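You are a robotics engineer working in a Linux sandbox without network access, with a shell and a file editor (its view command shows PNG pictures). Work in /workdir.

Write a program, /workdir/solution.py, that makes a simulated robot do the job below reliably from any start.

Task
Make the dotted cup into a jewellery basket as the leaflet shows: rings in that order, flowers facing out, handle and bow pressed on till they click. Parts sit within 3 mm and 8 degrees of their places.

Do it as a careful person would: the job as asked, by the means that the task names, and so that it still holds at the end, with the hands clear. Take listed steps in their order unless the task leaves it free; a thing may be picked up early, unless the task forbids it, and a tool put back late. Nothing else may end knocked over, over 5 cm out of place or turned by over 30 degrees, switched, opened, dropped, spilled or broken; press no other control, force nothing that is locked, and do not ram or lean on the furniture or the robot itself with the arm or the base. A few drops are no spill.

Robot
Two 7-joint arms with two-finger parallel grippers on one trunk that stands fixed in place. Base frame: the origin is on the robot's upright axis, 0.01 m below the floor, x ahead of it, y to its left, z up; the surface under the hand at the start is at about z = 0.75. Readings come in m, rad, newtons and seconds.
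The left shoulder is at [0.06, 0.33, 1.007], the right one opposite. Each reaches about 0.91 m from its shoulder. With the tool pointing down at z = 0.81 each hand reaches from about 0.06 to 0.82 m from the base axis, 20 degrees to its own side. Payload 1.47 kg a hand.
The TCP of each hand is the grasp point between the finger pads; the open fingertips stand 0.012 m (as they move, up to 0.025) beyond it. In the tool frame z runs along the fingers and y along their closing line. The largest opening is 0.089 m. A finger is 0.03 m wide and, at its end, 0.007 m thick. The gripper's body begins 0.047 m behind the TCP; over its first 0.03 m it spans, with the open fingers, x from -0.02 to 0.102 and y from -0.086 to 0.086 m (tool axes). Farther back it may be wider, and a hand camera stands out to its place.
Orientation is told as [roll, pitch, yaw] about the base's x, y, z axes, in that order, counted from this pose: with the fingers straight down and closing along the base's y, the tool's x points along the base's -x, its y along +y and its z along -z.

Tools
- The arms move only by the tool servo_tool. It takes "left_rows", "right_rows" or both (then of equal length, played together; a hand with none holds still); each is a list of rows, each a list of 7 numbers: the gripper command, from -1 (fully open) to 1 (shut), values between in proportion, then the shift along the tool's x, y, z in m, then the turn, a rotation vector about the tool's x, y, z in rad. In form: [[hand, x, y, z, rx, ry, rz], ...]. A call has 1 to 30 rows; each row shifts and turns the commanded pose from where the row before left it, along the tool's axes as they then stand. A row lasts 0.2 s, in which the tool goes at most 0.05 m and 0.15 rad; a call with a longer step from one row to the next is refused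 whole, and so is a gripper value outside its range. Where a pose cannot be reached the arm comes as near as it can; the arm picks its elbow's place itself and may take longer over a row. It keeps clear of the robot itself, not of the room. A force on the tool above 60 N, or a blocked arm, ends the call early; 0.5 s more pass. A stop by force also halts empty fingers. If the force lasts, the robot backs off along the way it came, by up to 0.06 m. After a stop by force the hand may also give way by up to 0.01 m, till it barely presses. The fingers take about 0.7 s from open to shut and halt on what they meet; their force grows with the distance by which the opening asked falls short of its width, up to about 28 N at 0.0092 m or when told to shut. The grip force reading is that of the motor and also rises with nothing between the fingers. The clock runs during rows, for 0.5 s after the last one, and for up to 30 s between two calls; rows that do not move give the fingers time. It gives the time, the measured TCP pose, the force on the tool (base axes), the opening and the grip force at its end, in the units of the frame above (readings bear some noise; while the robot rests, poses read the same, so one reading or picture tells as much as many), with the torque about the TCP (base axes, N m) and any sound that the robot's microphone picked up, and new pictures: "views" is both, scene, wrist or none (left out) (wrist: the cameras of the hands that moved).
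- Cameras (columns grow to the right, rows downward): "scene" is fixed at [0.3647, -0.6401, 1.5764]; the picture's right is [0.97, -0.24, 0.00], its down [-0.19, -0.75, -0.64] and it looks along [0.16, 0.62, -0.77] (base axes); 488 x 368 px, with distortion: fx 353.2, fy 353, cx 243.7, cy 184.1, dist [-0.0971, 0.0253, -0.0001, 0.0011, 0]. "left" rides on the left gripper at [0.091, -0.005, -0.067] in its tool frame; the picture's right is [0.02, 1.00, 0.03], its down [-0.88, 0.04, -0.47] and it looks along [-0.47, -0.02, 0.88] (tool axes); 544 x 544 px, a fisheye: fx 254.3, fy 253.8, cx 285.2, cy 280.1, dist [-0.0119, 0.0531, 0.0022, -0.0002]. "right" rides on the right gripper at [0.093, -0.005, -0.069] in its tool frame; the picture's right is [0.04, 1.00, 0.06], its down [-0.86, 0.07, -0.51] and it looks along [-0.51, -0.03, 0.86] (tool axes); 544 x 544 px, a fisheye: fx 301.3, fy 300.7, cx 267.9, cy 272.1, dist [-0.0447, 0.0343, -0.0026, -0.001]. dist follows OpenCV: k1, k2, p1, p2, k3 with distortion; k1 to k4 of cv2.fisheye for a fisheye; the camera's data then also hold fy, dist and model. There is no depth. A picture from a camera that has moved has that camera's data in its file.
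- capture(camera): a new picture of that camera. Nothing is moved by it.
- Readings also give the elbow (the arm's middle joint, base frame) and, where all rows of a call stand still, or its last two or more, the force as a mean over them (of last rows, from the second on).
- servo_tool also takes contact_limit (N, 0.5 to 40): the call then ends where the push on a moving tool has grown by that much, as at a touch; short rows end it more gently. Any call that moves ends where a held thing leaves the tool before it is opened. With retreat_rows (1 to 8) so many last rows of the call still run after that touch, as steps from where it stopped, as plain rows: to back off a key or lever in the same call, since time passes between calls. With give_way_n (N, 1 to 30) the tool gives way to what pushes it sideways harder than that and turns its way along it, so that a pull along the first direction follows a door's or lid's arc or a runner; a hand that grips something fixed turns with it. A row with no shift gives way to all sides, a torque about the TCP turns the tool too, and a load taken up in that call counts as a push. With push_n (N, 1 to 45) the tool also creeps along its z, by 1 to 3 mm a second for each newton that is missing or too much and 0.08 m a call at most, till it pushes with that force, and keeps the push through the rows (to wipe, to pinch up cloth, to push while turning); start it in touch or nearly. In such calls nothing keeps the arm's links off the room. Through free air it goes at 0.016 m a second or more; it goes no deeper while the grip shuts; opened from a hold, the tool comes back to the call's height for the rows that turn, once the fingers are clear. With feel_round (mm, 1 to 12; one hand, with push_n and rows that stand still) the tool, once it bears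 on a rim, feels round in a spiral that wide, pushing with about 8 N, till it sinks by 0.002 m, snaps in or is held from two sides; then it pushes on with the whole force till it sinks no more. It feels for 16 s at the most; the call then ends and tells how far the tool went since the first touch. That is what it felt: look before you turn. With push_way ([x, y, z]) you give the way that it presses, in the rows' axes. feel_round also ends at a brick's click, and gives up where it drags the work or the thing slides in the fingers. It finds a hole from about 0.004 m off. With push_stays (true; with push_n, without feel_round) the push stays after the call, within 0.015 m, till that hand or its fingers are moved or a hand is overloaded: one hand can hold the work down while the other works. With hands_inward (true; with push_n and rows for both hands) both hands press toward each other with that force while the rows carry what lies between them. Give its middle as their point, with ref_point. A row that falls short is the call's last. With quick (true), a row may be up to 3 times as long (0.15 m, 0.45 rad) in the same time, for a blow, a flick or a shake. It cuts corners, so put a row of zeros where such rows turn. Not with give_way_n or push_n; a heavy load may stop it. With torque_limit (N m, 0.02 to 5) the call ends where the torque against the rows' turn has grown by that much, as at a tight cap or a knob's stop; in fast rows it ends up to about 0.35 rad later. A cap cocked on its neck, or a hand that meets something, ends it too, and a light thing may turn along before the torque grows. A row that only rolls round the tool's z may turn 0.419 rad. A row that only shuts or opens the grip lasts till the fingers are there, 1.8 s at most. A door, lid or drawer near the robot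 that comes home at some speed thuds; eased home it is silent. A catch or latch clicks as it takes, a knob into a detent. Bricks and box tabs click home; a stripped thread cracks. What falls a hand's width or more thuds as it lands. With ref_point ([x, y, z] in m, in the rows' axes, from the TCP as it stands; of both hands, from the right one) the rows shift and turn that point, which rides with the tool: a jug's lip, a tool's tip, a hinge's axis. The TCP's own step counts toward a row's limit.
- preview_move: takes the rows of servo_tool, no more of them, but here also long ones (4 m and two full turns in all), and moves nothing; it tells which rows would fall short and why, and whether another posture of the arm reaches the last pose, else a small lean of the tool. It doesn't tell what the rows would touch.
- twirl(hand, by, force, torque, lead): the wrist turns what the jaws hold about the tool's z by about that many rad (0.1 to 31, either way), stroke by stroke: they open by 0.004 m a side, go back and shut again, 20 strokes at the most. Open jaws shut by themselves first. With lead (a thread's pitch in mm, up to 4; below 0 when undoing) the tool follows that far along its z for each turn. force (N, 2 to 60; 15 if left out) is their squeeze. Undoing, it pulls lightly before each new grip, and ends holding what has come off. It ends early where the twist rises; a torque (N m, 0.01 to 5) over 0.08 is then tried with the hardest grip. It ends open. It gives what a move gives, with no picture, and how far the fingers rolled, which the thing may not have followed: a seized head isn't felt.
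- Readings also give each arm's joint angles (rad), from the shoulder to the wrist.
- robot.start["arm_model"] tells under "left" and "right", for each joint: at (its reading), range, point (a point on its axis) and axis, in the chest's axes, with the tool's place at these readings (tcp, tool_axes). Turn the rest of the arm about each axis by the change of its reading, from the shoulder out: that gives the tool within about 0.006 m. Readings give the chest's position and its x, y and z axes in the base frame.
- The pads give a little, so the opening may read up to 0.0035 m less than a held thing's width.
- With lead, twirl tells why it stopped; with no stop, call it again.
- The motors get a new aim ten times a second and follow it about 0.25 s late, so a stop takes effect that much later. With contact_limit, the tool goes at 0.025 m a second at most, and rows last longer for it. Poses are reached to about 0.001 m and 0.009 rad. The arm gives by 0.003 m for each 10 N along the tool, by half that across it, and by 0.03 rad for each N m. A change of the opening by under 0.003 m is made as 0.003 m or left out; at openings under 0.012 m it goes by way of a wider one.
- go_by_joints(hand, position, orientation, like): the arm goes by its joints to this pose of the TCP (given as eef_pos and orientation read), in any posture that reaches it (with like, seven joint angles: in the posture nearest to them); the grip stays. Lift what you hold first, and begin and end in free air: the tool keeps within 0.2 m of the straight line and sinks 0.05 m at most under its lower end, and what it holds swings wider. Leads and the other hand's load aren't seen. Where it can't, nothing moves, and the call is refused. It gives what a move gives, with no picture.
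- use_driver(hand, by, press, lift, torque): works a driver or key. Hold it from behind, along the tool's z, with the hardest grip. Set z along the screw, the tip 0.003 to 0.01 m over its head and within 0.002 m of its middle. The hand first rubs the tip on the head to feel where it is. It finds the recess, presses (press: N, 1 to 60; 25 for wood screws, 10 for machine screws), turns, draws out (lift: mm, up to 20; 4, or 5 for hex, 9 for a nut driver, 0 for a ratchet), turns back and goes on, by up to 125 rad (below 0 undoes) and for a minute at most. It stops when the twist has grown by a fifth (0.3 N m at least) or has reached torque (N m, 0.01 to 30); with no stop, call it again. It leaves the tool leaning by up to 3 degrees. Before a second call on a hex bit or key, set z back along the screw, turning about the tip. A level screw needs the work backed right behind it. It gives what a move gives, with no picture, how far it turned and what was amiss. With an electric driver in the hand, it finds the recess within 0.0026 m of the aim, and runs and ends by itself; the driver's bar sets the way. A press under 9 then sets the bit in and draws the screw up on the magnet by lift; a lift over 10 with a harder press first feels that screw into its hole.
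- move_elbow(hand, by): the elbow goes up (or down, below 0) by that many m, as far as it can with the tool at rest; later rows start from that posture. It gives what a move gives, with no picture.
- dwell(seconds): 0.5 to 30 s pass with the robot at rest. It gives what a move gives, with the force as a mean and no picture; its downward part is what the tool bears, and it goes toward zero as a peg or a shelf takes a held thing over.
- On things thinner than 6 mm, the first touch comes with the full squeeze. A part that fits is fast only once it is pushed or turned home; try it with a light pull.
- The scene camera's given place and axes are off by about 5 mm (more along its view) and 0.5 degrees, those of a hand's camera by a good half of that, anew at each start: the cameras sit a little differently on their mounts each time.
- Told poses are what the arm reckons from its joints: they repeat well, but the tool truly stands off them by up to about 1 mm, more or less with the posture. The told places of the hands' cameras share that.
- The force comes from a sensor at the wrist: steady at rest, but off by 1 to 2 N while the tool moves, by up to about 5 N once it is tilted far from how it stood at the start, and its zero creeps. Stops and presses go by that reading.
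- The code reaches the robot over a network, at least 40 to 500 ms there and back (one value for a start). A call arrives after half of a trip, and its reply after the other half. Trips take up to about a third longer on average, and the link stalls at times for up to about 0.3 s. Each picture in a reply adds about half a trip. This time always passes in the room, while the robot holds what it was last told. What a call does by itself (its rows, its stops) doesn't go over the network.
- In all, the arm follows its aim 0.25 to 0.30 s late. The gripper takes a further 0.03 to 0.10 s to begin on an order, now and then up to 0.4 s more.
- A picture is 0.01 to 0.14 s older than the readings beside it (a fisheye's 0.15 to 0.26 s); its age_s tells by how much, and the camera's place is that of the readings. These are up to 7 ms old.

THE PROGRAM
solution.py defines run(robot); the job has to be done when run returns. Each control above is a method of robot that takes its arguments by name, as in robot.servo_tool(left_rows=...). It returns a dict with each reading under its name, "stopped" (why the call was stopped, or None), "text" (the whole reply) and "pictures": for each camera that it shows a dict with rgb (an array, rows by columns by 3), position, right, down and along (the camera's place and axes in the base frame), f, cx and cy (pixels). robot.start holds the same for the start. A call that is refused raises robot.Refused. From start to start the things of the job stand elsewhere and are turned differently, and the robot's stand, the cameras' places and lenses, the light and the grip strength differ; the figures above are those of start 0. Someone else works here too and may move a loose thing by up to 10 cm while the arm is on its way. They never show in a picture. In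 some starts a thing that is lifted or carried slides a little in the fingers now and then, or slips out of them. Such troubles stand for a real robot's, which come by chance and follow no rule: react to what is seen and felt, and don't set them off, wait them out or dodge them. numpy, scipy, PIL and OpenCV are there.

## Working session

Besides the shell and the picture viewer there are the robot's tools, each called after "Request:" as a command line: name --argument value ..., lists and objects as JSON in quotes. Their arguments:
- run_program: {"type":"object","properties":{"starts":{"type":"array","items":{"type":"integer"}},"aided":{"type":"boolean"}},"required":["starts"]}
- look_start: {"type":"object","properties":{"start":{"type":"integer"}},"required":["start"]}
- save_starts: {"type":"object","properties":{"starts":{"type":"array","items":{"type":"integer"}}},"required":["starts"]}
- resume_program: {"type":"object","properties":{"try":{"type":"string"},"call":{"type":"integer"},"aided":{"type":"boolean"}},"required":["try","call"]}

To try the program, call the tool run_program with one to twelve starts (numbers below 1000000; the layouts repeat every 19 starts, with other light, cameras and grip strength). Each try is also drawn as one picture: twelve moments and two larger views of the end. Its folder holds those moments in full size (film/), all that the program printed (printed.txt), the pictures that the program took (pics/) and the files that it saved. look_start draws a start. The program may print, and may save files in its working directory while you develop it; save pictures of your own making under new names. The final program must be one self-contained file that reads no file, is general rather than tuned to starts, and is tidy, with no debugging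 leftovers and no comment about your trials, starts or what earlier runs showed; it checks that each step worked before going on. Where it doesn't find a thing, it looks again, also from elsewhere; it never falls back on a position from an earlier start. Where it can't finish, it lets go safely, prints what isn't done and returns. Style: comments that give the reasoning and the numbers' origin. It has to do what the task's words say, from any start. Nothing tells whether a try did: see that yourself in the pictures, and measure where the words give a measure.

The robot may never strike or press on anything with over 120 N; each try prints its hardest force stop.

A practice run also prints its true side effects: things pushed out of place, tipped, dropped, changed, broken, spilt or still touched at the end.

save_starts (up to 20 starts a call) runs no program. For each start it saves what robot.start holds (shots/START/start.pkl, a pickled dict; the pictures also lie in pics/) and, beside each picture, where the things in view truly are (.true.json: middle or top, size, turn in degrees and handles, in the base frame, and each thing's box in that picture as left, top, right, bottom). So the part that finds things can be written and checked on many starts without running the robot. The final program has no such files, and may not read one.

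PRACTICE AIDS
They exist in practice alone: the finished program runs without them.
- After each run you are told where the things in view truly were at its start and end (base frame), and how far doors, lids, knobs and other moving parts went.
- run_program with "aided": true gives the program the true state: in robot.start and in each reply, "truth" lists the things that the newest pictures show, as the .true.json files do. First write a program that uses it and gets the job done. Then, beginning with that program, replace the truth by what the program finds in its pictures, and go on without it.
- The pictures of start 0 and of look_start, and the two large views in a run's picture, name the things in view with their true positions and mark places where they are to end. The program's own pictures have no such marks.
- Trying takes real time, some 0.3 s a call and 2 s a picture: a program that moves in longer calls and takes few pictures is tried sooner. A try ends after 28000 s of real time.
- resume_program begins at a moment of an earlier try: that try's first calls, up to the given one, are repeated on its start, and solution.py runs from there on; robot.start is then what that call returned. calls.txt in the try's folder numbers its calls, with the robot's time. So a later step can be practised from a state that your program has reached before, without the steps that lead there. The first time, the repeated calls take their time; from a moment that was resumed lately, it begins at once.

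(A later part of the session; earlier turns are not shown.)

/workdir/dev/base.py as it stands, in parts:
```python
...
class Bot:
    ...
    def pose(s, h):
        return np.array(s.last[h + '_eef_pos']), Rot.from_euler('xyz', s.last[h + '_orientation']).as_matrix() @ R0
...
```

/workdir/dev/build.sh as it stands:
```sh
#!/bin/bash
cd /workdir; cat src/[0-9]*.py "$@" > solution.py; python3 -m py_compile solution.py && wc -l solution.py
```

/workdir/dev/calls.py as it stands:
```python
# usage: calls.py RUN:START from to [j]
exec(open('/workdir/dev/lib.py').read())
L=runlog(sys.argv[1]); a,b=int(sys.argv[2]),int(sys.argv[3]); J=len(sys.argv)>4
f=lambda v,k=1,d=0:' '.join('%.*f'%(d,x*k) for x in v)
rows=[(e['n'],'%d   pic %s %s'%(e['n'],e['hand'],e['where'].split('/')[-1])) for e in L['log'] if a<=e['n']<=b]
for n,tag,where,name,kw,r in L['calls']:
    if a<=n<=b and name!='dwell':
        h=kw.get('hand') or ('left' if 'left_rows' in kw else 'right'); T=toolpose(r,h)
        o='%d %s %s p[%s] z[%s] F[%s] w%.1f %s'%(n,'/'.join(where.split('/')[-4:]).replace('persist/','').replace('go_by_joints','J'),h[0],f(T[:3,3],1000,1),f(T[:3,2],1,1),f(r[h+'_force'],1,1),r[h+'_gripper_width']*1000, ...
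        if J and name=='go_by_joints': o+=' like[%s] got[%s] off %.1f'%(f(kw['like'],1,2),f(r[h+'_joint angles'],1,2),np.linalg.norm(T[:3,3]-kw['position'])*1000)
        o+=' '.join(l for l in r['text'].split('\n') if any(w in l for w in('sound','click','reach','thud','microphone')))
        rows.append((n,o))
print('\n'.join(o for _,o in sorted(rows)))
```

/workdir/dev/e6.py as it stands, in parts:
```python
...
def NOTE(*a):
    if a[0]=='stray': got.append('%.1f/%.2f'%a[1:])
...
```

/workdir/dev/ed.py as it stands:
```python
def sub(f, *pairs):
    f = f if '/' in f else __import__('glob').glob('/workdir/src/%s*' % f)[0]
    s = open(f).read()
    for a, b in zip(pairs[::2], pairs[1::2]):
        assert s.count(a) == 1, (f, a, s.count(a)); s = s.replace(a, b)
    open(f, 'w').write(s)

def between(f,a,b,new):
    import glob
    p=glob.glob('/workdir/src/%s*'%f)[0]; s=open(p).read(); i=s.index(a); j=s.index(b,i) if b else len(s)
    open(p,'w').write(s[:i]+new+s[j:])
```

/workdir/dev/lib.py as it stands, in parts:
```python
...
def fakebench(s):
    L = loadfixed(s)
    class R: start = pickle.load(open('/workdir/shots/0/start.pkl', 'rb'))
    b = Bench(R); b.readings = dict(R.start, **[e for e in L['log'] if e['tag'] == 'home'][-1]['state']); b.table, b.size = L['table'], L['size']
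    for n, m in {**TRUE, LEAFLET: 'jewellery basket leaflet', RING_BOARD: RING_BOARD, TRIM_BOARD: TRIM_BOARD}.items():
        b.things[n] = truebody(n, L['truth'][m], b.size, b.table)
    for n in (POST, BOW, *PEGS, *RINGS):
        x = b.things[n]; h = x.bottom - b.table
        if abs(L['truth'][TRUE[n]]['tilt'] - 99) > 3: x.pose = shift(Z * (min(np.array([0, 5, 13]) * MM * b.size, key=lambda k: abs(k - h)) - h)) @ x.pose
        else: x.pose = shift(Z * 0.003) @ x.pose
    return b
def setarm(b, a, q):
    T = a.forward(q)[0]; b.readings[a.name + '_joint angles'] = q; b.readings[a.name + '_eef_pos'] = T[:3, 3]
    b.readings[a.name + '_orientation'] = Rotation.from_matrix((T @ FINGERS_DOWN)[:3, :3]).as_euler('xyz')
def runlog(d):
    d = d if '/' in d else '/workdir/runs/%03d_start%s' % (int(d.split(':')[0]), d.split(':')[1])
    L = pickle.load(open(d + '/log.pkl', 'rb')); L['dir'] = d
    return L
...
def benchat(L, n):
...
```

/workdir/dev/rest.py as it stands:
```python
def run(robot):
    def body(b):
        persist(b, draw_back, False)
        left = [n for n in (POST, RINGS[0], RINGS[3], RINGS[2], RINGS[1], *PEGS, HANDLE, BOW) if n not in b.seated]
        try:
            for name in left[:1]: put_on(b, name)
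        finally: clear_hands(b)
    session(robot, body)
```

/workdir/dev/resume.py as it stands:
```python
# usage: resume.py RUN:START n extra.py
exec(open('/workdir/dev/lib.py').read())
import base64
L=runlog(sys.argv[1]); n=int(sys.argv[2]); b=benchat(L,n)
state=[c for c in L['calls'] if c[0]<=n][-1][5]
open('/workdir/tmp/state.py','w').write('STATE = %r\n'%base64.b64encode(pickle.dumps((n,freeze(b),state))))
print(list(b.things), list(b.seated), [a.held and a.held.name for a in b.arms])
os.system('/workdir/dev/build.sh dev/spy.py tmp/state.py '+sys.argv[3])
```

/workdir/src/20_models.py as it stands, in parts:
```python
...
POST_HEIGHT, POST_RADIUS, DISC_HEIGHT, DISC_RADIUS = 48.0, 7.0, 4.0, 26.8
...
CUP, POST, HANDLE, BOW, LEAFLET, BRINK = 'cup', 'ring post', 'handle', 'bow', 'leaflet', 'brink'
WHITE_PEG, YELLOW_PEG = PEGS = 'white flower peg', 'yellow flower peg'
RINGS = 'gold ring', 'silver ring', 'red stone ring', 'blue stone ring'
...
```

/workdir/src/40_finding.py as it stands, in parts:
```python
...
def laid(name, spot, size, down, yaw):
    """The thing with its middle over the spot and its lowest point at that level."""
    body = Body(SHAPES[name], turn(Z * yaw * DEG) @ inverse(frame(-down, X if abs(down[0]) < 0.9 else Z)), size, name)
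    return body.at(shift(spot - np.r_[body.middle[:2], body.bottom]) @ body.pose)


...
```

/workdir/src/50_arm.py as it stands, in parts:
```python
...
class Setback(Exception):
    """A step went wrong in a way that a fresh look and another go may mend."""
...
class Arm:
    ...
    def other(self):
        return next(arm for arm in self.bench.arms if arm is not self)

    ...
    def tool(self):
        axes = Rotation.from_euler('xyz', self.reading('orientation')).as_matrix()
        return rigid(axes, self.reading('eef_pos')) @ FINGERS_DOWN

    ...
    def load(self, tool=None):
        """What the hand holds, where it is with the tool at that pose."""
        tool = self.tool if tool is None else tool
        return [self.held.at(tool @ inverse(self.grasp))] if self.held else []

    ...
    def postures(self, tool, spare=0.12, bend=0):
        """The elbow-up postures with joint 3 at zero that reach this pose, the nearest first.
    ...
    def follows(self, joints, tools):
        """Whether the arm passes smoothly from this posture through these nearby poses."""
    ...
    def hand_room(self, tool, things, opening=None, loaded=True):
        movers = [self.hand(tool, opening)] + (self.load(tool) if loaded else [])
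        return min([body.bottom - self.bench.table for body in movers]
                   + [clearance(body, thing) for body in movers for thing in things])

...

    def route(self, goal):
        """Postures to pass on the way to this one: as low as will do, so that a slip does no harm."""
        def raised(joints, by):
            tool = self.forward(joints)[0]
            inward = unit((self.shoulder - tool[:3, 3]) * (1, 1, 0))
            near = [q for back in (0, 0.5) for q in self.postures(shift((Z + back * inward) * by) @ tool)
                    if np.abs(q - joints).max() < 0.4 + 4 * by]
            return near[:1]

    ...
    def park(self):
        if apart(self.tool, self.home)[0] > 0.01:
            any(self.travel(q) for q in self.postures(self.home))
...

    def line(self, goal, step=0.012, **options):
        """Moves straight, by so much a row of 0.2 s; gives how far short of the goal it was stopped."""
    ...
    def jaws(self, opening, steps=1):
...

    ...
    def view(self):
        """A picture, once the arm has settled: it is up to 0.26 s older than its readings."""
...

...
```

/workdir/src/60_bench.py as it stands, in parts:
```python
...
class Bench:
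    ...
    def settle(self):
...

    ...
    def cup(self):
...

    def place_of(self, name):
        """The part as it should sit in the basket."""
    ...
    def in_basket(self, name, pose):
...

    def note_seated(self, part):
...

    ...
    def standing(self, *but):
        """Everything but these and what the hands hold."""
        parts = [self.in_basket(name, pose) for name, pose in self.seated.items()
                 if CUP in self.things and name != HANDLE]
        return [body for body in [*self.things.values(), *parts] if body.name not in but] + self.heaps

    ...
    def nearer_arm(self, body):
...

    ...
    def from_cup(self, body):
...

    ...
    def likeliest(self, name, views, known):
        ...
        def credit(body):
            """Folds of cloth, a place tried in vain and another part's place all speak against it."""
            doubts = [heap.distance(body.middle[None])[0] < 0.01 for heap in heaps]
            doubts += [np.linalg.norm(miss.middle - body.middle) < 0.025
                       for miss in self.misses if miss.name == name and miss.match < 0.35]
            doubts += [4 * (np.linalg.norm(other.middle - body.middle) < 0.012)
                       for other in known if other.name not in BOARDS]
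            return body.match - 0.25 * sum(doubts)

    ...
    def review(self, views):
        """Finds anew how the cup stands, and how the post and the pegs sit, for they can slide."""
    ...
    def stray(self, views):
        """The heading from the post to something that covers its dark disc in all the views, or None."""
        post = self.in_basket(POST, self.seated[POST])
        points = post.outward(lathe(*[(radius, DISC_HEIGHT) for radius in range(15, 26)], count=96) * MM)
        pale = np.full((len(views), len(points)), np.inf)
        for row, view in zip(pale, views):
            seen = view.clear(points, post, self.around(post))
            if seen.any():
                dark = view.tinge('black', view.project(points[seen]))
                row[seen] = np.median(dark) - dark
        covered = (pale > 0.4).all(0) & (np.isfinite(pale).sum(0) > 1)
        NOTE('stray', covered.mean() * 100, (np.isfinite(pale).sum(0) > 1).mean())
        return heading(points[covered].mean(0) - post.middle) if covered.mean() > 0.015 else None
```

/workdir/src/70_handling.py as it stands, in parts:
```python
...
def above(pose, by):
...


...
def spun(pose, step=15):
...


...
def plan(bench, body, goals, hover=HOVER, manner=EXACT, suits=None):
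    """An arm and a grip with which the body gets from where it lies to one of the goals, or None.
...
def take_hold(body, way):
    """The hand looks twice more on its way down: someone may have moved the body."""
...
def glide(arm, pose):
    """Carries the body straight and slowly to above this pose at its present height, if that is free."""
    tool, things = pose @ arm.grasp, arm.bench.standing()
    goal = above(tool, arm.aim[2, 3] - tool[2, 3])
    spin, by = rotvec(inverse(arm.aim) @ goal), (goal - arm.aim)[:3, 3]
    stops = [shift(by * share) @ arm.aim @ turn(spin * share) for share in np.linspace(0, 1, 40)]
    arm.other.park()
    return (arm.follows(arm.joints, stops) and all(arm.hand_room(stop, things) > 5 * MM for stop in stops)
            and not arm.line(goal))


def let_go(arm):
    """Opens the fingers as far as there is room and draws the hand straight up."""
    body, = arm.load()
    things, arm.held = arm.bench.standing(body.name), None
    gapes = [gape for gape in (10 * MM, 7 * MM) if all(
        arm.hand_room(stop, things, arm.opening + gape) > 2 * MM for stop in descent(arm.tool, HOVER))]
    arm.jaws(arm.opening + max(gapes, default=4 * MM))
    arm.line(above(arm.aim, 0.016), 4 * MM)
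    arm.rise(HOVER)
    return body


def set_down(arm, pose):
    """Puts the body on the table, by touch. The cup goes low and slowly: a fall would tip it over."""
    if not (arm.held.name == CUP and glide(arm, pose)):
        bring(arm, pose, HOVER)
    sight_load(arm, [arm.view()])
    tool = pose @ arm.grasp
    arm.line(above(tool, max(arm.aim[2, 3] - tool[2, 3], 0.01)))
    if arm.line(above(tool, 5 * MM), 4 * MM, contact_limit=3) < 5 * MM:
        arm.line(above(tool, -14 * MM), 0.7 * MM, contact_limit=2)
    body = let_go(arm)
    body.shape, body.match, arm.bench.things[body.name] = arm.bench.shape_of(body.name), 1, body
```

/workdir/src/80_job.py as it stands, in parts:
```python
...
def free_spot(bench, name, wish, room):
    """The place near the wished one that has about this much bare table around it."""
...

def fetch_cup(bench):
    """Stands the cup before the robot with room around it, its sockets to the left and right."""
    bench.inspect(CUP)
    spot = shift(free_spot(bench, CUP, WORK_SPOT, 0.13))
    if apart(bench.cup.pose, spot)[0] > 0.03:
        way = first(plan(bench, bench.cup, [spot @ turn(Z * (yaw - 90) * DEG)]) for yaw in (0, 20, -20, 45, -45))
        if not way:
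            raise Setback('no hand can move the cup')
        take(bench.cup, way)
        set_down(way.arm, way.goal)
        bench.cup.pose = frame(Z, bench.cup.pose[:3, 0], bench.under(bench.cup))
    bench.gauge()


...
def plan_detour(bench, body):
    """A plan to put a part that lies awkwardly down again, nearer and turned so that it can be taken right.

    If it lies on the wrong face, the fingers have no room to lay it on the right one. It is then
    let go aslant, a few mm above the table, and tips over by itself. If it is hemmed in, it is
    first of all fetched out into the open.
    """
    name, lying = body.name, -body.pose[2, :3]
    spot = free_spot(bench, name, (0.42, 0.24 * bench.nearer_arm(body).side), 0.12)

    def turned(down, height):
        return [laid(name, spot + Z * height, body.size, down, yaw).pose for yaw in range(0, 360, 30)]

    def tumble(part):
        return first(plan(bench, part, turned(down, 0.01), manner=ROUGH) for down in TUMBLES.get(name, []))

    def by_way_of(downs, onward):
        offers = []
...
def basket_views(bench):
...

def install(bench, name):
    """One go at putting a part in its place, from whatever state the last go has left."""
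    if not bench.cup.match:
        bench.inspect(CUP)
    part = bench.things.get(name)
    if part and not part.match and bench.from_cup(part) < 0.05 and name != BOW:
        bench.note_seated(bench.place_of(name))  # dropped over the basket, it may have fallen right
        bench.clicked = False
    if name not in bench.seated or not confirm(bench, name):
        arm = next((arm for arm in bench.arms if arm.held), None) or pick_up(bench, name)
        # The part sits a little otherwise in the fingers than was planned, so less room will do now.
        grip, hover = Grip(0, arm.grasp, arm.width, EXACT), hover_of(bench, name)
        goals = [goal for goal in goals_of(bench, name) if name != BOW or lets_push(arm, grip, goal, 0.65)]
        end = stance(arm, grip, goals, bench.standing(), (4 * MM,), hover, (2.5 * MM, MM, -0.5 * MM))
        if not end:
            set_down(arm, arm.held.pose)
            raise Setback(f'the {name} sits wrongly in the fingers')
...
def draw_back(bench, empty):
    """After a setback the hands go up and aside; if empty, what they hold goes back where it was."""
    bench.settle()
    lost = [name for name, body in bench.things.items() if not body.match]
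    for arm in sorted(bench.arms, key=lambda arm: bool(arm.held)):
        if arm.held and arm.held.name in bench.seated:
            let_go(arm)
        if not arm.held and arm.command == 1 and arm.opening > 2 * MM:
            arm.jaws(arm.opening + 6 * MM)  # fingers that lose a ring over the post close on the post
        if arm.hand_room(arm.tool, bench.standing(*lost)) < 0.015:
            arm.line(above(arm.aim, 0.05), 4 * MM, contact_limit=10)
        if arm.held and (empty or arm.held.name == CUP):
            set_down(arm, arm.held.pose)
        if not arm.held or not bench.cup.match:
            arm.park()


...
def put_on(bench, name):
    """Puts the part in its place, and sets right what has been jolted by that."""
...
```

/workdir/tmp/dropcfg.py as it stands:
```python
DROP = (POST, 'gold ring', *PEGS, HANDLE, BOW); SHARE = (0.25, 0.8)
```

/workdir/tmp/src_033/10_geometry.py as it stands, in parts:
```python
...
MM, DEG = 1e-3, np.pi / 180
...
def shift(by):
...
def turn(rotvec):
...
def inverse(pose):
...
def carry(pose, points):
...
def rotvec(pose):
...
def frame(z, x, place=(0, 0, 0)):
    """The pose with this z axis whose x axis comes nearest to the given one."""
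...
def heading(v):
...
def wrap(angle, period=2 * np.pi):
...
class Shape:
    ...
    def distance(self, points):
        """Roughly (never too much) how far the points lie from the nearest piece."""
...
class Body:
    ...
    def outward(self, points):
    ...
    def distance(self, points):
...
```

```bash
cd /workdir && cat > tmp/e.py <<'E'
exec(open('dev/ed.py').read())
sub('50', '''    def route(self, goal):''', '''    def free_line(self, *goals):
        """Whether the tool can go straight from where it is to one of these poses after the other."""
        stops = [shift((b - a)[:3, 3] * share) @ a @ turn(rotvec(inverse(a) @ b) * share)
                 for a, b in zip((self.aim, *goals), goals) for share in np.linspace(0, 1, 40)]
        things = self.bench.standing()
        return self.follows(self.joints, stops) and all(self.hand_room(stop, things) > 4 * MM for stop in stops)

    def route(self, goal):''')
between('70', '    tool, things = pose @ arm.grasp, arm.bench.standing()\n    goal = above(tool', 'def let_go', '''    tool = pose @ arm.grasp
    goal = above(tool, arm.aim[2, 3] - tool[2, 3])
    arm.other.park()
    return arm.free_line(goal) and not arm.line(goal)


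''')
sub('80', '''def install(bench, name):''', '''def tip_off(arm, spot, side):
    """Tilts the post low over the spot toward this side of the tool, so that what lies on its disc slides off."""
    bench, post = arm.bench, arm.load(arm.aim)[0].pose
    edge = frame(Z, arm.aim[:3, :3] @ side, post[:3, 3]) @ shift(X * DISC_RADIUS * MM * bench.size)
    for yaw in np.array([90, 60, 30, 0, -30]) * arm.side * DEG:  # away from the cup and the table's edge
        low = shift(spot + Z * 8 * MM) @ turn(Z * yaw)
        tilted = low @ turn(Y * 55 * DEG)
        stops = [stop @ inverse(edge) @ arm.aim for stop in
                 (above(low, edge[2, 3] - low[2, 3]), low, tilted, above(tilted, 0.03), above(low, 0.04))]
        if arm.free_line(*stops) and not any(arm.line(stop, 6 * MM) for stop in stops):
            return


def scoop_out(bench, name, bearing):
    """Gets out a part that lies beside the post, where no finger fits, by lifting it on the post's disc."""
    post = bench.in_basket(POST, bench.seated[POST])
    way = plan(bench, post, spun(post.pose))
    if not way:
        raise Setback(f'no hand can lift the {POST}')
    arm, far_side = way.arm, bench.cup.pose[:3, 1]
    arm.other.park()
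    take_hold(post, way)
    side = carry(turn(Z * bearing), X) @ arm.aim[:3, :3]
    # The part is turned out from under the sockets, and the disc passes off their narrowest gap.
    swing = np.clip(wrap(heading(far_side) - bearing), -2.7, 2.7)
    pegged, middle = WHITE_PEG in bench.seated, bench.place_of(POST).middle
    turned = shift(middle + Z * MM) @ turn(Z * swing) @ shift(-post.middle) @ arm.aim
    aside = shift(-far_side * (4 if pegged else 6) * MM) @ turned
    for stop in (above(arm.aim, MM), turned, above(aside, 6 * MM), above(aside, 0.078 if pegged else 0.06)):
        arm.line(stop, 2 * MM)
    del bench.seated[POST]
    spot = side_spot(arm, name)
    bench.things[name] = laid(name, spot, bench.size, -Z, 0)
    arm.held.pose = frame(Z, post.pose[:3, 0], side_spot(arm, POST))  # where it goes after a setback
    tip_off(arm, spot, side)


def trace(bench, name):
    """A lost part may have fallen into the basket: beside the post, or just into its place."""
    bearing = bench.stray(basket_views(bench)) if name in (*RINGS, *PEGS) else None
    if bearing is not None:
        scoop_out(bench, name, bearing)
        put_on(bench, POST)
    elif bench.from_cup(bench.things[name]) < 0.05 and name != BOW:
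        bench.note_seated(bench.place_of(name))
        bench.clicked = False


def install(bench, name):''', '''    part = bench.things.get(name)
    if part and not part.match and bench.from_cup(part) < 0.05 and name != BOW:
        bench.note_seated(bench.place_of(name))  # dropped over the basket, it may have fallen right
        bench.clicked = False
''', '''    if name != POST and POST not in bench.seated:
        put_on(bench, POST)
    if name in bench.things and not bench.things[name].match:
        trace(bench, name)
''', '''def fetch_cup(bench):''', '''def side_spot(arm, name):
    """Where this arm puts a part down for a while."""
    return free_spot(arm.bench, name, (0.43, 0.22 * arm.side), 0.12)


def fetch_cup(bench):''', "    spot = free_spot(bench, name, (0.42, 0.24 * bench.nearer_arm(body).side), 0.12)\n", "    spot = side_spot(bench.nearer_arm(body), name)\n")
sub('60', '''        post = self.in_basket(POST, self.seated[POST])
        points = post.outward(lathe''', '''        self.review(views)
        post = self.in_basket(POST, self.seated[POST])
        points = post.outward(lathe''')
E
python3 tmp/e.py; python3 dev/resume.py 35:333 472 dev/rest.py
```

```text
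2292 solution.py
['leaflet', 'brink', 'ring board', 'trim board', 'handle', 'bow', 'yellow flower peg', 'white flower peg', 'cup', 'silver ring'] ['ring post', 'gold ring', 'blue stone ring', 'red stone ring'] [None, None]
```

Request:
resume_program --try "035_start333" --call 472 --aided true

```text
start 333: the program ran to its end; ended at 1153 s after 114 calls; force stops 0; side effects: none; picture: runs/036_start333/film.png
truly, at the start (base frame, m): basket body middle [0.722, 0.083, 0.763], turned -76.0 degrees; ring post middle [0.839, 0.26, 0.767], turned 60.0 degrees; wide gold ring middle [0.737, 0.194, 0.754], turned 77.0 degrees; blue stone ring middle [0.666, 0.199, 0.754], turned -78.0 degrees; red stone ring middle [0.742, 0.264, 0.754], turned -44.0 degrees; wide silver ring middle [0.671, 0.269, 0.754], turned -17.0 degrees; white flower peg middle [0.573, -0.278, 0.746], turned -33.0 degrees; yellow flower peg middle [0.666, -0.138, 0.748], turned 163.0 degrees; arched handle middle [0.748, -0.143, 0.791], turned -91.0 degrees; white bow middle [0.738, -0.256, 0.748], turned -15.0 degrees; trim board middle [0.714, -0.182, 0.751], turned -91.0 degrees
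truly, at the end (base frame, m): basket body middle [0.46, 0.0, 0.763], turned -89.0 degrees; ring post middle [0.459, 0.0, 0.767], turned -89.0 degrees; wide gold ring middle [0.46, 0.001, 0.75], turned 35.0 degrees; blue stone ring middle [0.46, 0.0, 0.756], turned -137.0 degrees; red stone ring middle [0.46, 0.001, 0.762], turned -103.0 degrees; wide silver ring middle [0.477, 0.015, 0.75], turned -48.0 degrees; white flower peg middle [0.573, -0.278, 0.746], turned -33.0 degrees; yellow flower peg middle [0.666, -0.138, 0.748], turned 163.0 degrees; arched handle middle [0.748, -0.143, 0.791], turned -91.0 degrees; white bow middle [0.738, -0.256, 0.748], turned -15.0 degrees
Setback: no hand can lift the ring post.
Setback: no hand can lift the ring post.
Setback: no hand can lift the ring post.
Setback: no hand can lift the ring post.
Setback: no hand can lift the ring post.
Setback: no hand can lift the ring post.
Setback: no hand can lift the ring post.
Setback: no hand can lift the ring post.
Traceback (most recent call last):
  File "solution.py", line 2082, in install
    trace(bench, name)
    ~~~~~^^^^^^^^^^^^^
  File "solution.py", line 2068, in trace
    scoop_out(bench, name, bearing)
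    ~~~~~~~~~^^^^^^^^^^^^^^^^^^^^^^
  File "solution.py", line 2045, in scoop_out
    raise Setback(f'no hand can lift the {POST}')
<run_path>.Setback: no hand can lift the ring post
1153.3 586 297
```

```bash
cd /workdir && cat > tmp/e.py <<'E'
exec(open('dev/ed.py').read())
sub('60', '''        """Everything but these and what the hands hold."""
''', '''        """Everything but these, the lost parts and what the hands hold."""
        things = [body for body in self.things.values() if body.match or body.name == CUP]
''', '''        return [body for body in [*self.things.values(), *parts] if body.name not in but] + self.heaps''',
'''        return [body for body in things + parts if body.name not in but] + self.heaps''')
sub('80', '''    lost = [name for name, body in bench.things.items() if not body.match]
''', '', "bench.standing(*lost)", "bench.standing()")
sub('dev/lib.py', '''        else: x.pose = shift(Z * 0.003) @ x.pose
''', '''        else: x.pose = shift(Z * 0.003) @ x.pose
    for x in b.things.values(): x.match = 1
''')
E
python3 tmp/e.py; grep -n "things\[.*\] *[,=]\|things.update" src/*.py; python3 dev/resume.py 35:333 472 dev/rest.py
```

```text
src/50_arm.py:91:            self.bench.things[body.name] = Body(self.bench.shape_of(body.name), body.pose, body.size, body.name)
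src/60_bench.py:133:            self.note_cup(body) if name == CUP else self.things.update({name: body})
src/60_bench.py:144:        self.things[CUP] = cup
src/60_bench.py:191:                    self.things[name] = found
src/60_bench.py:226:        self.things[CUP], self.table = cup, cup.pose[2, 3]
src/60_bench.py:236:        leaflet, views = self.things[LEAFLET], []
src/60_bench.py:255:        for ring, name in zip([self.things[name] for name in RINGS], name_rings(samples)):
src/60_bench.py:256:            self.things[name], ring.name = ring, name
src/60_bench.py:268:        self.things[CUP] = found
src/70_handling.py:236:    body.shape, body.match, arm.bench.things[body.name] = arm.bench.shape_of(body.name), 1, body
src/80_job.py:272:    bench.things[name] = Body(SHAPES[name], place.pose, bench.size, name)
src/80_job.py:309:    bench.things[name] = laid(name, spot, bench.size, -Z, 0)
2292 solution.py
['leaflet', 'brink', 'ring board', 'trim board', 'handle', 'bow', 'yellow flower peg', 'white flower peg', 'cup', 'silver ring'] ['ring post', 'gold ring', 'blue stone ring', 'red stone ring'] [None, None]
```

Request:
resume_program --try "035_start333" --call 472 --aided true

```text
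start 333: the program ran to its end; ended at 2601 s after 1255 calls; force stops 0; side effects: jb ring3 was dropped, not set down; picture: runs/037_start333/film.png
truly, at the start (base frame, m): basket body middle [0.722, 0.083, 0.763], turned -76.0 degrees; ring post middle [0.839, 0.26, 0.767], turned 60.0 degrees; wide gold ring middle [0.737, 0.194, 0.754], turned 77.0 degrees; blue stone ring middle [0.666, 0.199, 0.754], turned -78.0 degrees; red stone ring middle [0.742, 0.264, 0.754], turned -44.0 degrees; wide silver ring middle [0.671, 0.269, 0.754], turned -17.0 degrees; white flower peg middle [0.573, -0.278, 0.746], turned -33.0 degrees; yellow flower peg middle [0.666, -0.138, 0.748], turned 163.0 degrees; arched handle middle [0.748, -0.143, 0.791], turned -91.0 degrees; white bow middle [0.738, -0.256, 0.748], turned -15.0 degrees; trim board middle [0.714, -0.182, 0.751], turned -91.0 degrees
truly, at the end (base frame, m): basket body middle [0.46, 0.0, 0.763], turned -89.0 degrees; ring post middle [0.46, 0.0, 0.767], turned -89.0 degrees; wide gold ring middle [0.46, 0.001, 0.75], turned 35.0 degrees; blue stone ring middle [0.46, 0.0, 0.756], turned -137.0 degrees; red stone ring middle [0.46, 0.001, 0.762], turned -103.0 degrees; wide silver ring middle [0.329, 0.361, 0.741], turned 126.0 degrees; white flower peg middle [0.573, -0.278, 0.746], turned -33.0 degrees; yellow flower peg middle [0.666, -0.138, 0.748], turned 163.0 degrees; arched handle middle [0.748, -0.143, 0.791], turned -91.0 degrees; white bow middle [0.738, -0.256, 0.748], turned -15.0 degrees
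truly, parts that move: teal box left side turns from 90 (shut) to 0 (open) degrees: -0 at the start, -0 to -0 on the way, -0 at the end; teal box left front ear turns from 90 (shut) to 0 (open) degrees: -0 at the start, -0 to -0 on the way, -0 at the end; teal box left back ear turns from 90 (shut) to 0 (open) degrees: 0 at the start, 0 to 0 on the way, 0 at the end
Setback: the silver ring is nowhere to be seen.
Setback: the silver ring is nowhere to be seen.
Setback: the silver ring is nowhere to be seen.
Setback: the silver ring is nowhere to be seen.
Setback: the silver ring is nowhere to be seen.
Setback: the silver ring is nowhere to be seen.
Setback: the silver ring is nowhere to be seen.
Setback: the silver ring is nowhere to be seen.
Traceback (most recent call last):
  File "solution.py", line 2085, in install
    arm = next((arm for arm in bench.arms if arm.held), None) or pick_up(bench, name)
                                                                 ~~~~~~~^^^^^^^^^^^^^
  File "solution.py", line 1881, in pick_up
    bench.inspect(name)
    ~~~~~~~~~~~~~^^^^^^
  File "solution.py", line 1417, in inspect
    raise Setback(f'the {name} is nowhere to be seen')
<run_path>.Setback: the silver ring is nowhere to be seen
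2600.5 1727 128
```

```bash
cd /workdir && python3 dev/calls.py 37:333 490 570 | grep -v "travel/J" | cut -c1-150 | head -40; head -24 runs/037_start333/notes.txt | cut -c1-130; python3 - <<'E'
exec(open('/workdir/dev/lib.py').read())
L=runlog('37:333'); last=None
for e in L['log']:
    t=e['truth'].get('wide silver ring')
    if t and (t['centre'],t['tilt'])!=last: last=(t['centre'],t['tilt']); print(e['n'],last)
E
```

```text
491   pic right close_ups
494   pic right close_ups
499   pic right close_ups
502   pic right close_ups
505   pic right close_ups
508   pic right close_ups
511   pic right close_ups
515   pic right close_ups
521   pic right close_ups
526   pic left tour
529   pic left tour
533   pic left tour
537   pic left tour
540   pic left tour
543   pic left tour
548   pic right tour
551   pic right tour
555   pic right tour
558   pic right tour
563   pic right tour
566   pic right tour
488: review cup 0.78 [ 0.59 -0.19  0.28] -88.77
488: review ring post 0.87 [-0.32 -0.13  4.15] [-0.11 -0.    0.  ]
488: stray 0.28 0.85
499: review cup 0.78 [-0.02  0.09 -0.19] -88.73
499: review ring post 0.9 [-0.28 -0.15  3.97] [-0.17 -0.05  0.  ]
499: sits silver ring 0.88 [ 0.41  0.29 -6.  ]
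508: locate silver ring 0.72 [ 0.78 -0.19  0.76]
521: inspect silver ring 0.16 [ 0.77 -0.2   0.75]
569: locate silver ring 0.43 [0.74 0.26 0.76]
580: inspect silver ring 0.31 [0.74 0.27 0.75]
626: locate silver ring 0.41 [0.66 0.27 0.76]
637: inspect silver ring 0.3 [0.67 0.28 0.76]
637: SETBACK the silver ring is nowhere to be seen
651: review cup 0.79 [-0.01  0.05 -0.06] -88.74
651: review ring post 0.88 [-0.25 -0.16  4.07] [-0.12 -0.11  0.  ]
651: stray 0.28 0.85
662: locate silver ring 0.62 [0.8  0.64 0.76]
672: inspect silver ring 0.33 [0.81 0.64 0.75]
722: locate silver ring 0.75 [ 0.55 -0.68  0.75]
739: inspect silver ring 0.13 [ 0.56 -0.68  0.75]
791: locate silver ring 0.54 [ 0.59 -0.83  0.75]
807: inspect silver ring 0.23 [ 0.58 -0.82  0.75]
807: SETBACK the silver ring is nowhere to be seen
819: review cup 0.79 [0.12 0.   0.27] -88.74
481 ([0.329, 0.361, 0.741], 0)
```

```bash
cd /workdir && python3 dev/calls.py 37:333 470 482 | cut -c1-150; python3 dev/calls.py 36:333 470 478 | cut -c1-150; sed -n 468,476p runs/037_start333/calls.txt | cut -c1-200;  sed -n 468,476p runs/035_start333/calls.txt | cut -c1-200
```

```text
475 draw_back/park/travel/J l p[449.6 215.0 955.9] z[0.0 -0.0 -1.0] F[0.8 0.2 0.2] w22.1 
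476 draw_back/park/travel/J l p[330.2 360.3 999.9] z[0.0 0.0 -1.0] F[0.6 0.5 0.3] w22.1 
477 draw_back/park/open_up/jaws l p[330.0 360.5 1000.3] z[0.0 0.0 -1.0] F[0.0 0.4 0.1] w89.0 heard: thud
478 close_ups/look_at/travel/J r p[417.6 -206.5 926.3] z[0.1 -0.0 -1.0] F[-0.4 -0.3 0.3] w89.0 
479 close_ups/look_at/travel/J r p[363.9 -0.3 831.9] z[0.2 0.1 -1.0] F[-0.2 0.1 0.6] w89.0 
481   pic right close_ups
482 close_ups/look_at/travel/J r p[451.2 -37.6 833.3] z[0.4 0.1 -0.9] F[-0.5 0.0 0.4] w89.0 
475 draw_back/park/travel/J l p[448.6 214.3 955.8] z[0.0 0.0 -1.0] F[0.4 0.2 0.1] w0.0 
476 draw_back/park/travel/J l p[329.7 359.3 1000.1] z[0.0 -0.0 -1.0] F[0.6 0.0 0.4] w0.0 
477 draw_back/park/open_up/jaws l p[329.7 359.4 999.7] z[-0.0 -0.0 -1.0] F[0.3 0.0 0.2] w89.0 
478 close_ups/look_at/travel/J r p[417.8 -206.7 927.5] z[0.1 -0.0 -1.0] F[-0.2 -0.2 -0.1] w89.0 
468 744.8 s servo_tool
469 745.9 s dwell
470 746.0 s capture
471 747.3 s servo_tool
472 749.7 s go_by_joints
473 749.8 s capture
474 750.0 s capture
475 752.4 s go_by_joints
476 754.7 s go_by_joints
468 744.8 s servo_tool
469 745.9 s dwell
470 746.0 s capture
471 747.3 s servo_tool
472 749.2 s go_by_joints
473 750.3 s dwell
474 752.6 s go_by_joints
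475 754.8 s go_by_joints
476 756.3 s servo_tool
```

```bash
cd /workdir && cat > tmp/e.py <<'E'
exec(open('dev/ed.py').read())
sub('60', '''            """Folds of cloth, a place tried in vain and another part's place all speak against it."""
            doubts = [heap.distance(body.middle[None])[0] < 0.01 for heap in heaps]
''', '''            """A far view, folds of cloth, a place tried in vain and another part's place speak against it."""
            doubts = [min(np.linalg.norm(view.eye - body.middle) for view in views) > 0.4]
            doubts += [heap.distance(body.middle[None])[0] < 0.01 for heap in heaps]
''')
E
python3 tmp/e.py; cat > dev/stray.py <<'E'
spied_run = run
def run(robot):
    global bring, persist
    rng = np.random.default_rng(int(time.time() * 1000) % 2**31); todo = set(DROP); plain = bring; keep = persist
    persist = lambda *a, goes=4: keep(*a, goes=min(goes, 4))
    def bring(arm, pose, hover):
        if arm.held.name in todo and np.linalg.norm((pose - arm.bench.cup.pose)[:2, 3]) < 0.06:
            todo.discard(arm.held.name); plain(arm, pose, hover); name = arm.held.name
            a = rng.uniform(-np.pi, np.pi); want = arm.bench.cup.middle + carry(turn(Z * a), X * (0.014 if name in RINGS else 0.02))
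            arm.line(shift((want - arm.load()[0].middle) * (1, 1, 0)) @ arm.aim)
            NOTE('DROP', name, a / DEG)
            arm.jaws(arm.opening + 0.012, 2); arm.bench.settle(); arm.jaws(0)
        plain(arm, pose, hover)
    try: spied_run(robot)
    finally: bring, persist = plain, keep
E
echo "DROP = (*RINGS, *PEGS)" > tmp/dropcfg.py; sed -i 's/persist(b, draw_back, False)/if not any(a.held for a in b.arms): persist(b, draw_back, False)/' dev/rest.py; python3 dev/resume.py 35:333 471 "dev/rest.py tmp/dropcfg.py dev/stray.py"
```

```text
2309 solution.py
['leaflet', 'brink', 'ring board', 'trim board', 'handle', 'bow', 'yellow flower peg', 'white flower peg', 'cup'] ['ring post', 'gold ring', 'blue stone ring', 'red stone ring'] ['silver ring', None]
```

Request:
resume_program --try "035_start333" --call 471 --aided true

```text
start 333: the program ran to its end; ended at 1689 s after 611 calls; force stops 0; side effects: none; picture: runs/038_start333/film.png
truly, at the start (base frame, m): basket body middle [0.722, 0.083, 0.763], turned -76.0 degrees; ring post middle [0.839, 0.26, 0.767], turned 60.0 degrees; wide gold ring middle [0.737, 0.194, 0.754], turned 77.0 degrees; blue stone ring middle [0.666, 0.199, 0.754], turned -78.0 degrees; red stone ring middle [0.742, 0.264, 0.754], turned -44.0 degrees; wide silver ring middle [0.671, 0.269, 0.754], turned -17.0 degrees; white flower peg middle [0.573, -0.278, 0.746], turned -33.0 degrees; yellow flower peg middle [0.666, -0.138, 0.748], turned 163.0 degrees; arched handle middle [0.748, -0.143, 0.791], turned -91.0 degrees; white bow middle [0.738, -0.256, 0.748], turned -15.0 degrees; trim board middle [0.714, -0.182, 0.751], turned -91.0 degrees
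truly, at the end (base frame, m): basket body middle [0.461, 0.0, 0.763], turned -88.0 degrees; ring post middle [0.461, -0.001, 0.767], turned -119.0 degrees; wide gold ring middle [0.461, 0.0, 0.75], turned 5.0 degrees; blue stone ring middle [0.461, -0.001, 0.756], turned -167.0 degrees; red stone ring middle [0.461, 0.0, 0.762], turned -133.0 degrees; wide silver ring middle [0.483, -0.001, 0.75], turned -83.0 degrees; white flower peg middle [0.573, -0.278, 0.746], turned -33.0 degrees; yellow flower peg middle [0.666, -0.138, 0.748], turned 163.0 degrees; arched handle middle [0.748, -0.143, 0.791], turned -91.0 degrees; white bow middle [0.738, -0.256, 0.748], turned -15.0 degrees
Setback: the silver ring slipped out of the fingers.
Setback: the silver ring is nowhere to be seen.
Setback: the silver ring is nowhere to be seen.
Setback: the silver ring is nowhere to be seen.
Traceback (most recent call last):
  File "solution.py", line 2086, in install
    arm = next((arm for arm in bench.arms if arm.held), None) or pick_up(bench, name)
                                                                 ~~~~~~~^^^^^^^^^^^^^
  File "solution.py", line 1882, in pick_up
    bench.inspect(name)
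    ~~~~~~~~~~~~~^^^^^^
  File "solution.py", line 1418, in inspect
    raise Setback(f'the {name} is nowhere to be seen')
<run_path>.Setback: the silver ring is nowhere to be seen
1689.0 1082 67
```

```bash
cd /workdir; python3 dev/calls.py 38:333 490 570 | grep -E "scoop_out/line|tip_off|insert" | cut -c1-150 | head -20; grep -E "DROP|stray|insert|sits|align" runs/038_start333/notes.txt | cut -c1-130
```

```text
503 install/trace/scoop_out/line r p[460.4 -0.9 795.4] z[-0.0 0.0 -1.0] F[-0.1 0.0 0.2] w14.1 
504 install/trace/scoop_out/line r p[460.8 -0.2 796.2] z[-0.0 0.0 -1.0] F[-0.2 -0.1 0.2] w14.1 
505 install/trace/scoop_out/line r p[454.7 -0.3 801.6] z[-0.0 0.0 -1.0] F[0.0 -0.3 -0.2] w14.1 
506 install/trace/scoop_out/line r p[455.5 -0.4 855.5] z[-0.0 0.0 -1.0] F[-0.2 0.0 -0.2] w14.1 
519 install/insert/line r p[464.6 -0.2 820.5] z[-0.0 -0.0 -1.0] F[-0.2 -0.1 0.0] w14.1 
520 install/insert/line r p[461.1 -0.8 795.1] z[-0.0 -0.0 -1.0] F[-0.4 0.0 -0.1] w14.1 
521 install/insert/let_go/jaws r p[461.1 -0.7 795.3] z[-0.0 -0.0 -1.0] F[-0.1 0.0 0.5] w23.7 
522 install/insert/let_go/line r p[461.0 -1.1 810.7] z[-0.0 -0.0 -1.0] F[-0.2 -0.2 0.2] w23.7 
523 insert/let_go/rise/line r p[461.3 -0.8 850.9] z[-0.0 -0.0 -1.0] F[-0.5 -0.3 0.2] w23.7 
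490: stray 3.22 0.85
513: align ring post [  6.67  -0.39 -15.94] 0.23
517: align ring post [0.01 0.13 0.39] 0.0
520: insert ring post 0.0 False
527: sits ring post 0.53 [-0.07 -0.19 -0.18]
688: stray 2.46 0.83
711: align ring post [  6.57   0.33 -15.64] 0.02
715: align ring post [-0.05 -0.21  0.08] 0.0
718: insert ring post 0.0 False
725: sits ring post 0.52 [-0.15 -0.1  -0.15]
878: stray 2.75 0.84
901: align ring post [  6.69  -0.07 -15.71] 0.01
905: align ring post [-0.38 -0.04 -0.23] 0.0
908: insert ring post 0.0 False
915: sits ring post 0.51 [-0.21 -0.12 -0.18]
```

```bash
cd /workdir && cat > dev/e7.py <<'E'
exec(open('/workdir/dev/lib.py').read())
L=runlog('38:333'); b=benchat(L,506); arm=b.right; print(arm.joints, arm.held.name, list(b.seated)); spot=side_spot(arm,POST); print(spot)
post=arm.load(arm.aim)[0].pose; aim0=arm.aim
for spin in range(-150,151,30):
  arm.aim=shift(post[:3,3])@turn(Z*spin*DEG)@shift(-post[:3,3])@aim0
  q=arm.postures(arm.aim,0.06)
  if not q: continue
  setarm(b,arm,q[0]); out='%4d q7 %.1f '%(spin,q[0][6])
  edge = frame(Z, X, post[:3, 3]) @ shift(X * DISC_RADIUS * MM * b.size)
  for yaw in np.array([180,150,120,90, 60, 30, 0, -30,-60,-90]):
    low = shift(spot + Z * 8 * MM) @ turn(Z * yaw* arm.side * DEG)
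    tilted = low @ turn(Y * 55 * DEG)
    stops = [stop @ inverse(edge) @ arm.aim for stop in (above(low, edge[2, 3] - low[2, 3]), low, tilted, above(tilted, 0.03), above(low, 0.04))]
    out+=' %d:%d(%d,%.0f)'%(yaw,sum(arm.free_line(*stops[:k]) for k in range(1,6)),len(arm.postures(stops[2],0.06)),arm.hand_room(stops[2],b.standing())/MM)
  print(out)
E
python3 dev/e7.py
```

```text
[ 0.796  0.284 -0.106  2.021  0.042  0.838  0.312] ring post ['gold ring', 'blue stone ring', 'red stone ring']
[ 0.44   -0.22    0.7375]
-150 q7 3.0  180:0(0,8) 150:0(0,8) 120:0(1,8) 90:0(1,8) 60:0(1,8) 30:0(1,8) 0:2(1,8) -30:2(1,8) -60:2(1,8) -90:2(1,8)
-120 q7 2.4  180:0(0,8) 150:0(0,8) 120:0(1,8) 90:0(1,8) 60:0(1,8) 30:2(1,8) 0:2(1,8) -30:2(1,8) -60:2(1,8) -90:2(1,8)
 -90 q7 1.9  180:2(0,8) 150:0(0,8) 120:0(1,8) 90:0(1,8) 60:2(1,8) 30:2(1,8) 0:2(1,8) -30:2(1,8) -60:2(1,8) -90:2(1,8)
 -60 q7 1.4  180:0(0,8) 150:0(0,8) 120:0(1,8) 90:2(1,8) 60:2(1,8) 30:2(1,8) 0:2(1,3) -30:2(1,8) -60:2(1,8) -90:2(1,8)
 -30 q7 0.9  180:0(0,4) 150:0(0,6) 120:2(1,6) 90:2(1,6) 60:2(1,6) 30:2(1,-1) 0:2(1,3) -30:2(1,6) -60:2(1,6) -90:2(1,5)
   0 q7 0.3  180:0(0,6) 150:2(0,7) 120:2(1,7) 90:2(1,7) 60:2(1,7) 30:2(1,-5) 0:2(1,4) -30:2(1,7) -60:2(1,7) -90:2(1,7)
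  30 q7 -0.2  180:2(0,8) 150:2(0,8) 120:2(1,8) 90:2(1,8) 60:2(1,8) 30:2(1,8) 0:2(1,8) -30:2(1,8) -60:2(1,1) -90:2(1,8)
  60 q7 -0.7  180:2(0,8) 150:2(0,8) 120:2(1,8) 90:2(1,8) 60:2(1,8) 30:2(1,8) 0:2(1,8) -30:2(1,8) -60:2(1,8) -90:2(1,8)
  90 q7 -1.2  180:2(0,8) 150:2(0,8) 120:2(1,8) 90:2(1,8) 60:2(1,8) 30:2(1,8) 0:2(1,8) -30:2(1,8) -60:2(1,8) -90:0(1,8)
 120 q7 -1.8  180:0(0,8) 150:2(0,8) 120:2(1,8) 90:2(1,8) 60:2(1,8) 30:2(1,8) 0:2(1,8) -30:2(1,8) -60:0(1,8) -90:0(1,8)
 150 q7 -2.3  180:2(0,8) 150:2(0,8) 120:2(1,8) 90:2(1,8) 60:2(1,8) 30:2(1,8) 0:2(1,8) -30:0(0,8) -60:0(1,8) -90:0(1,8)
```

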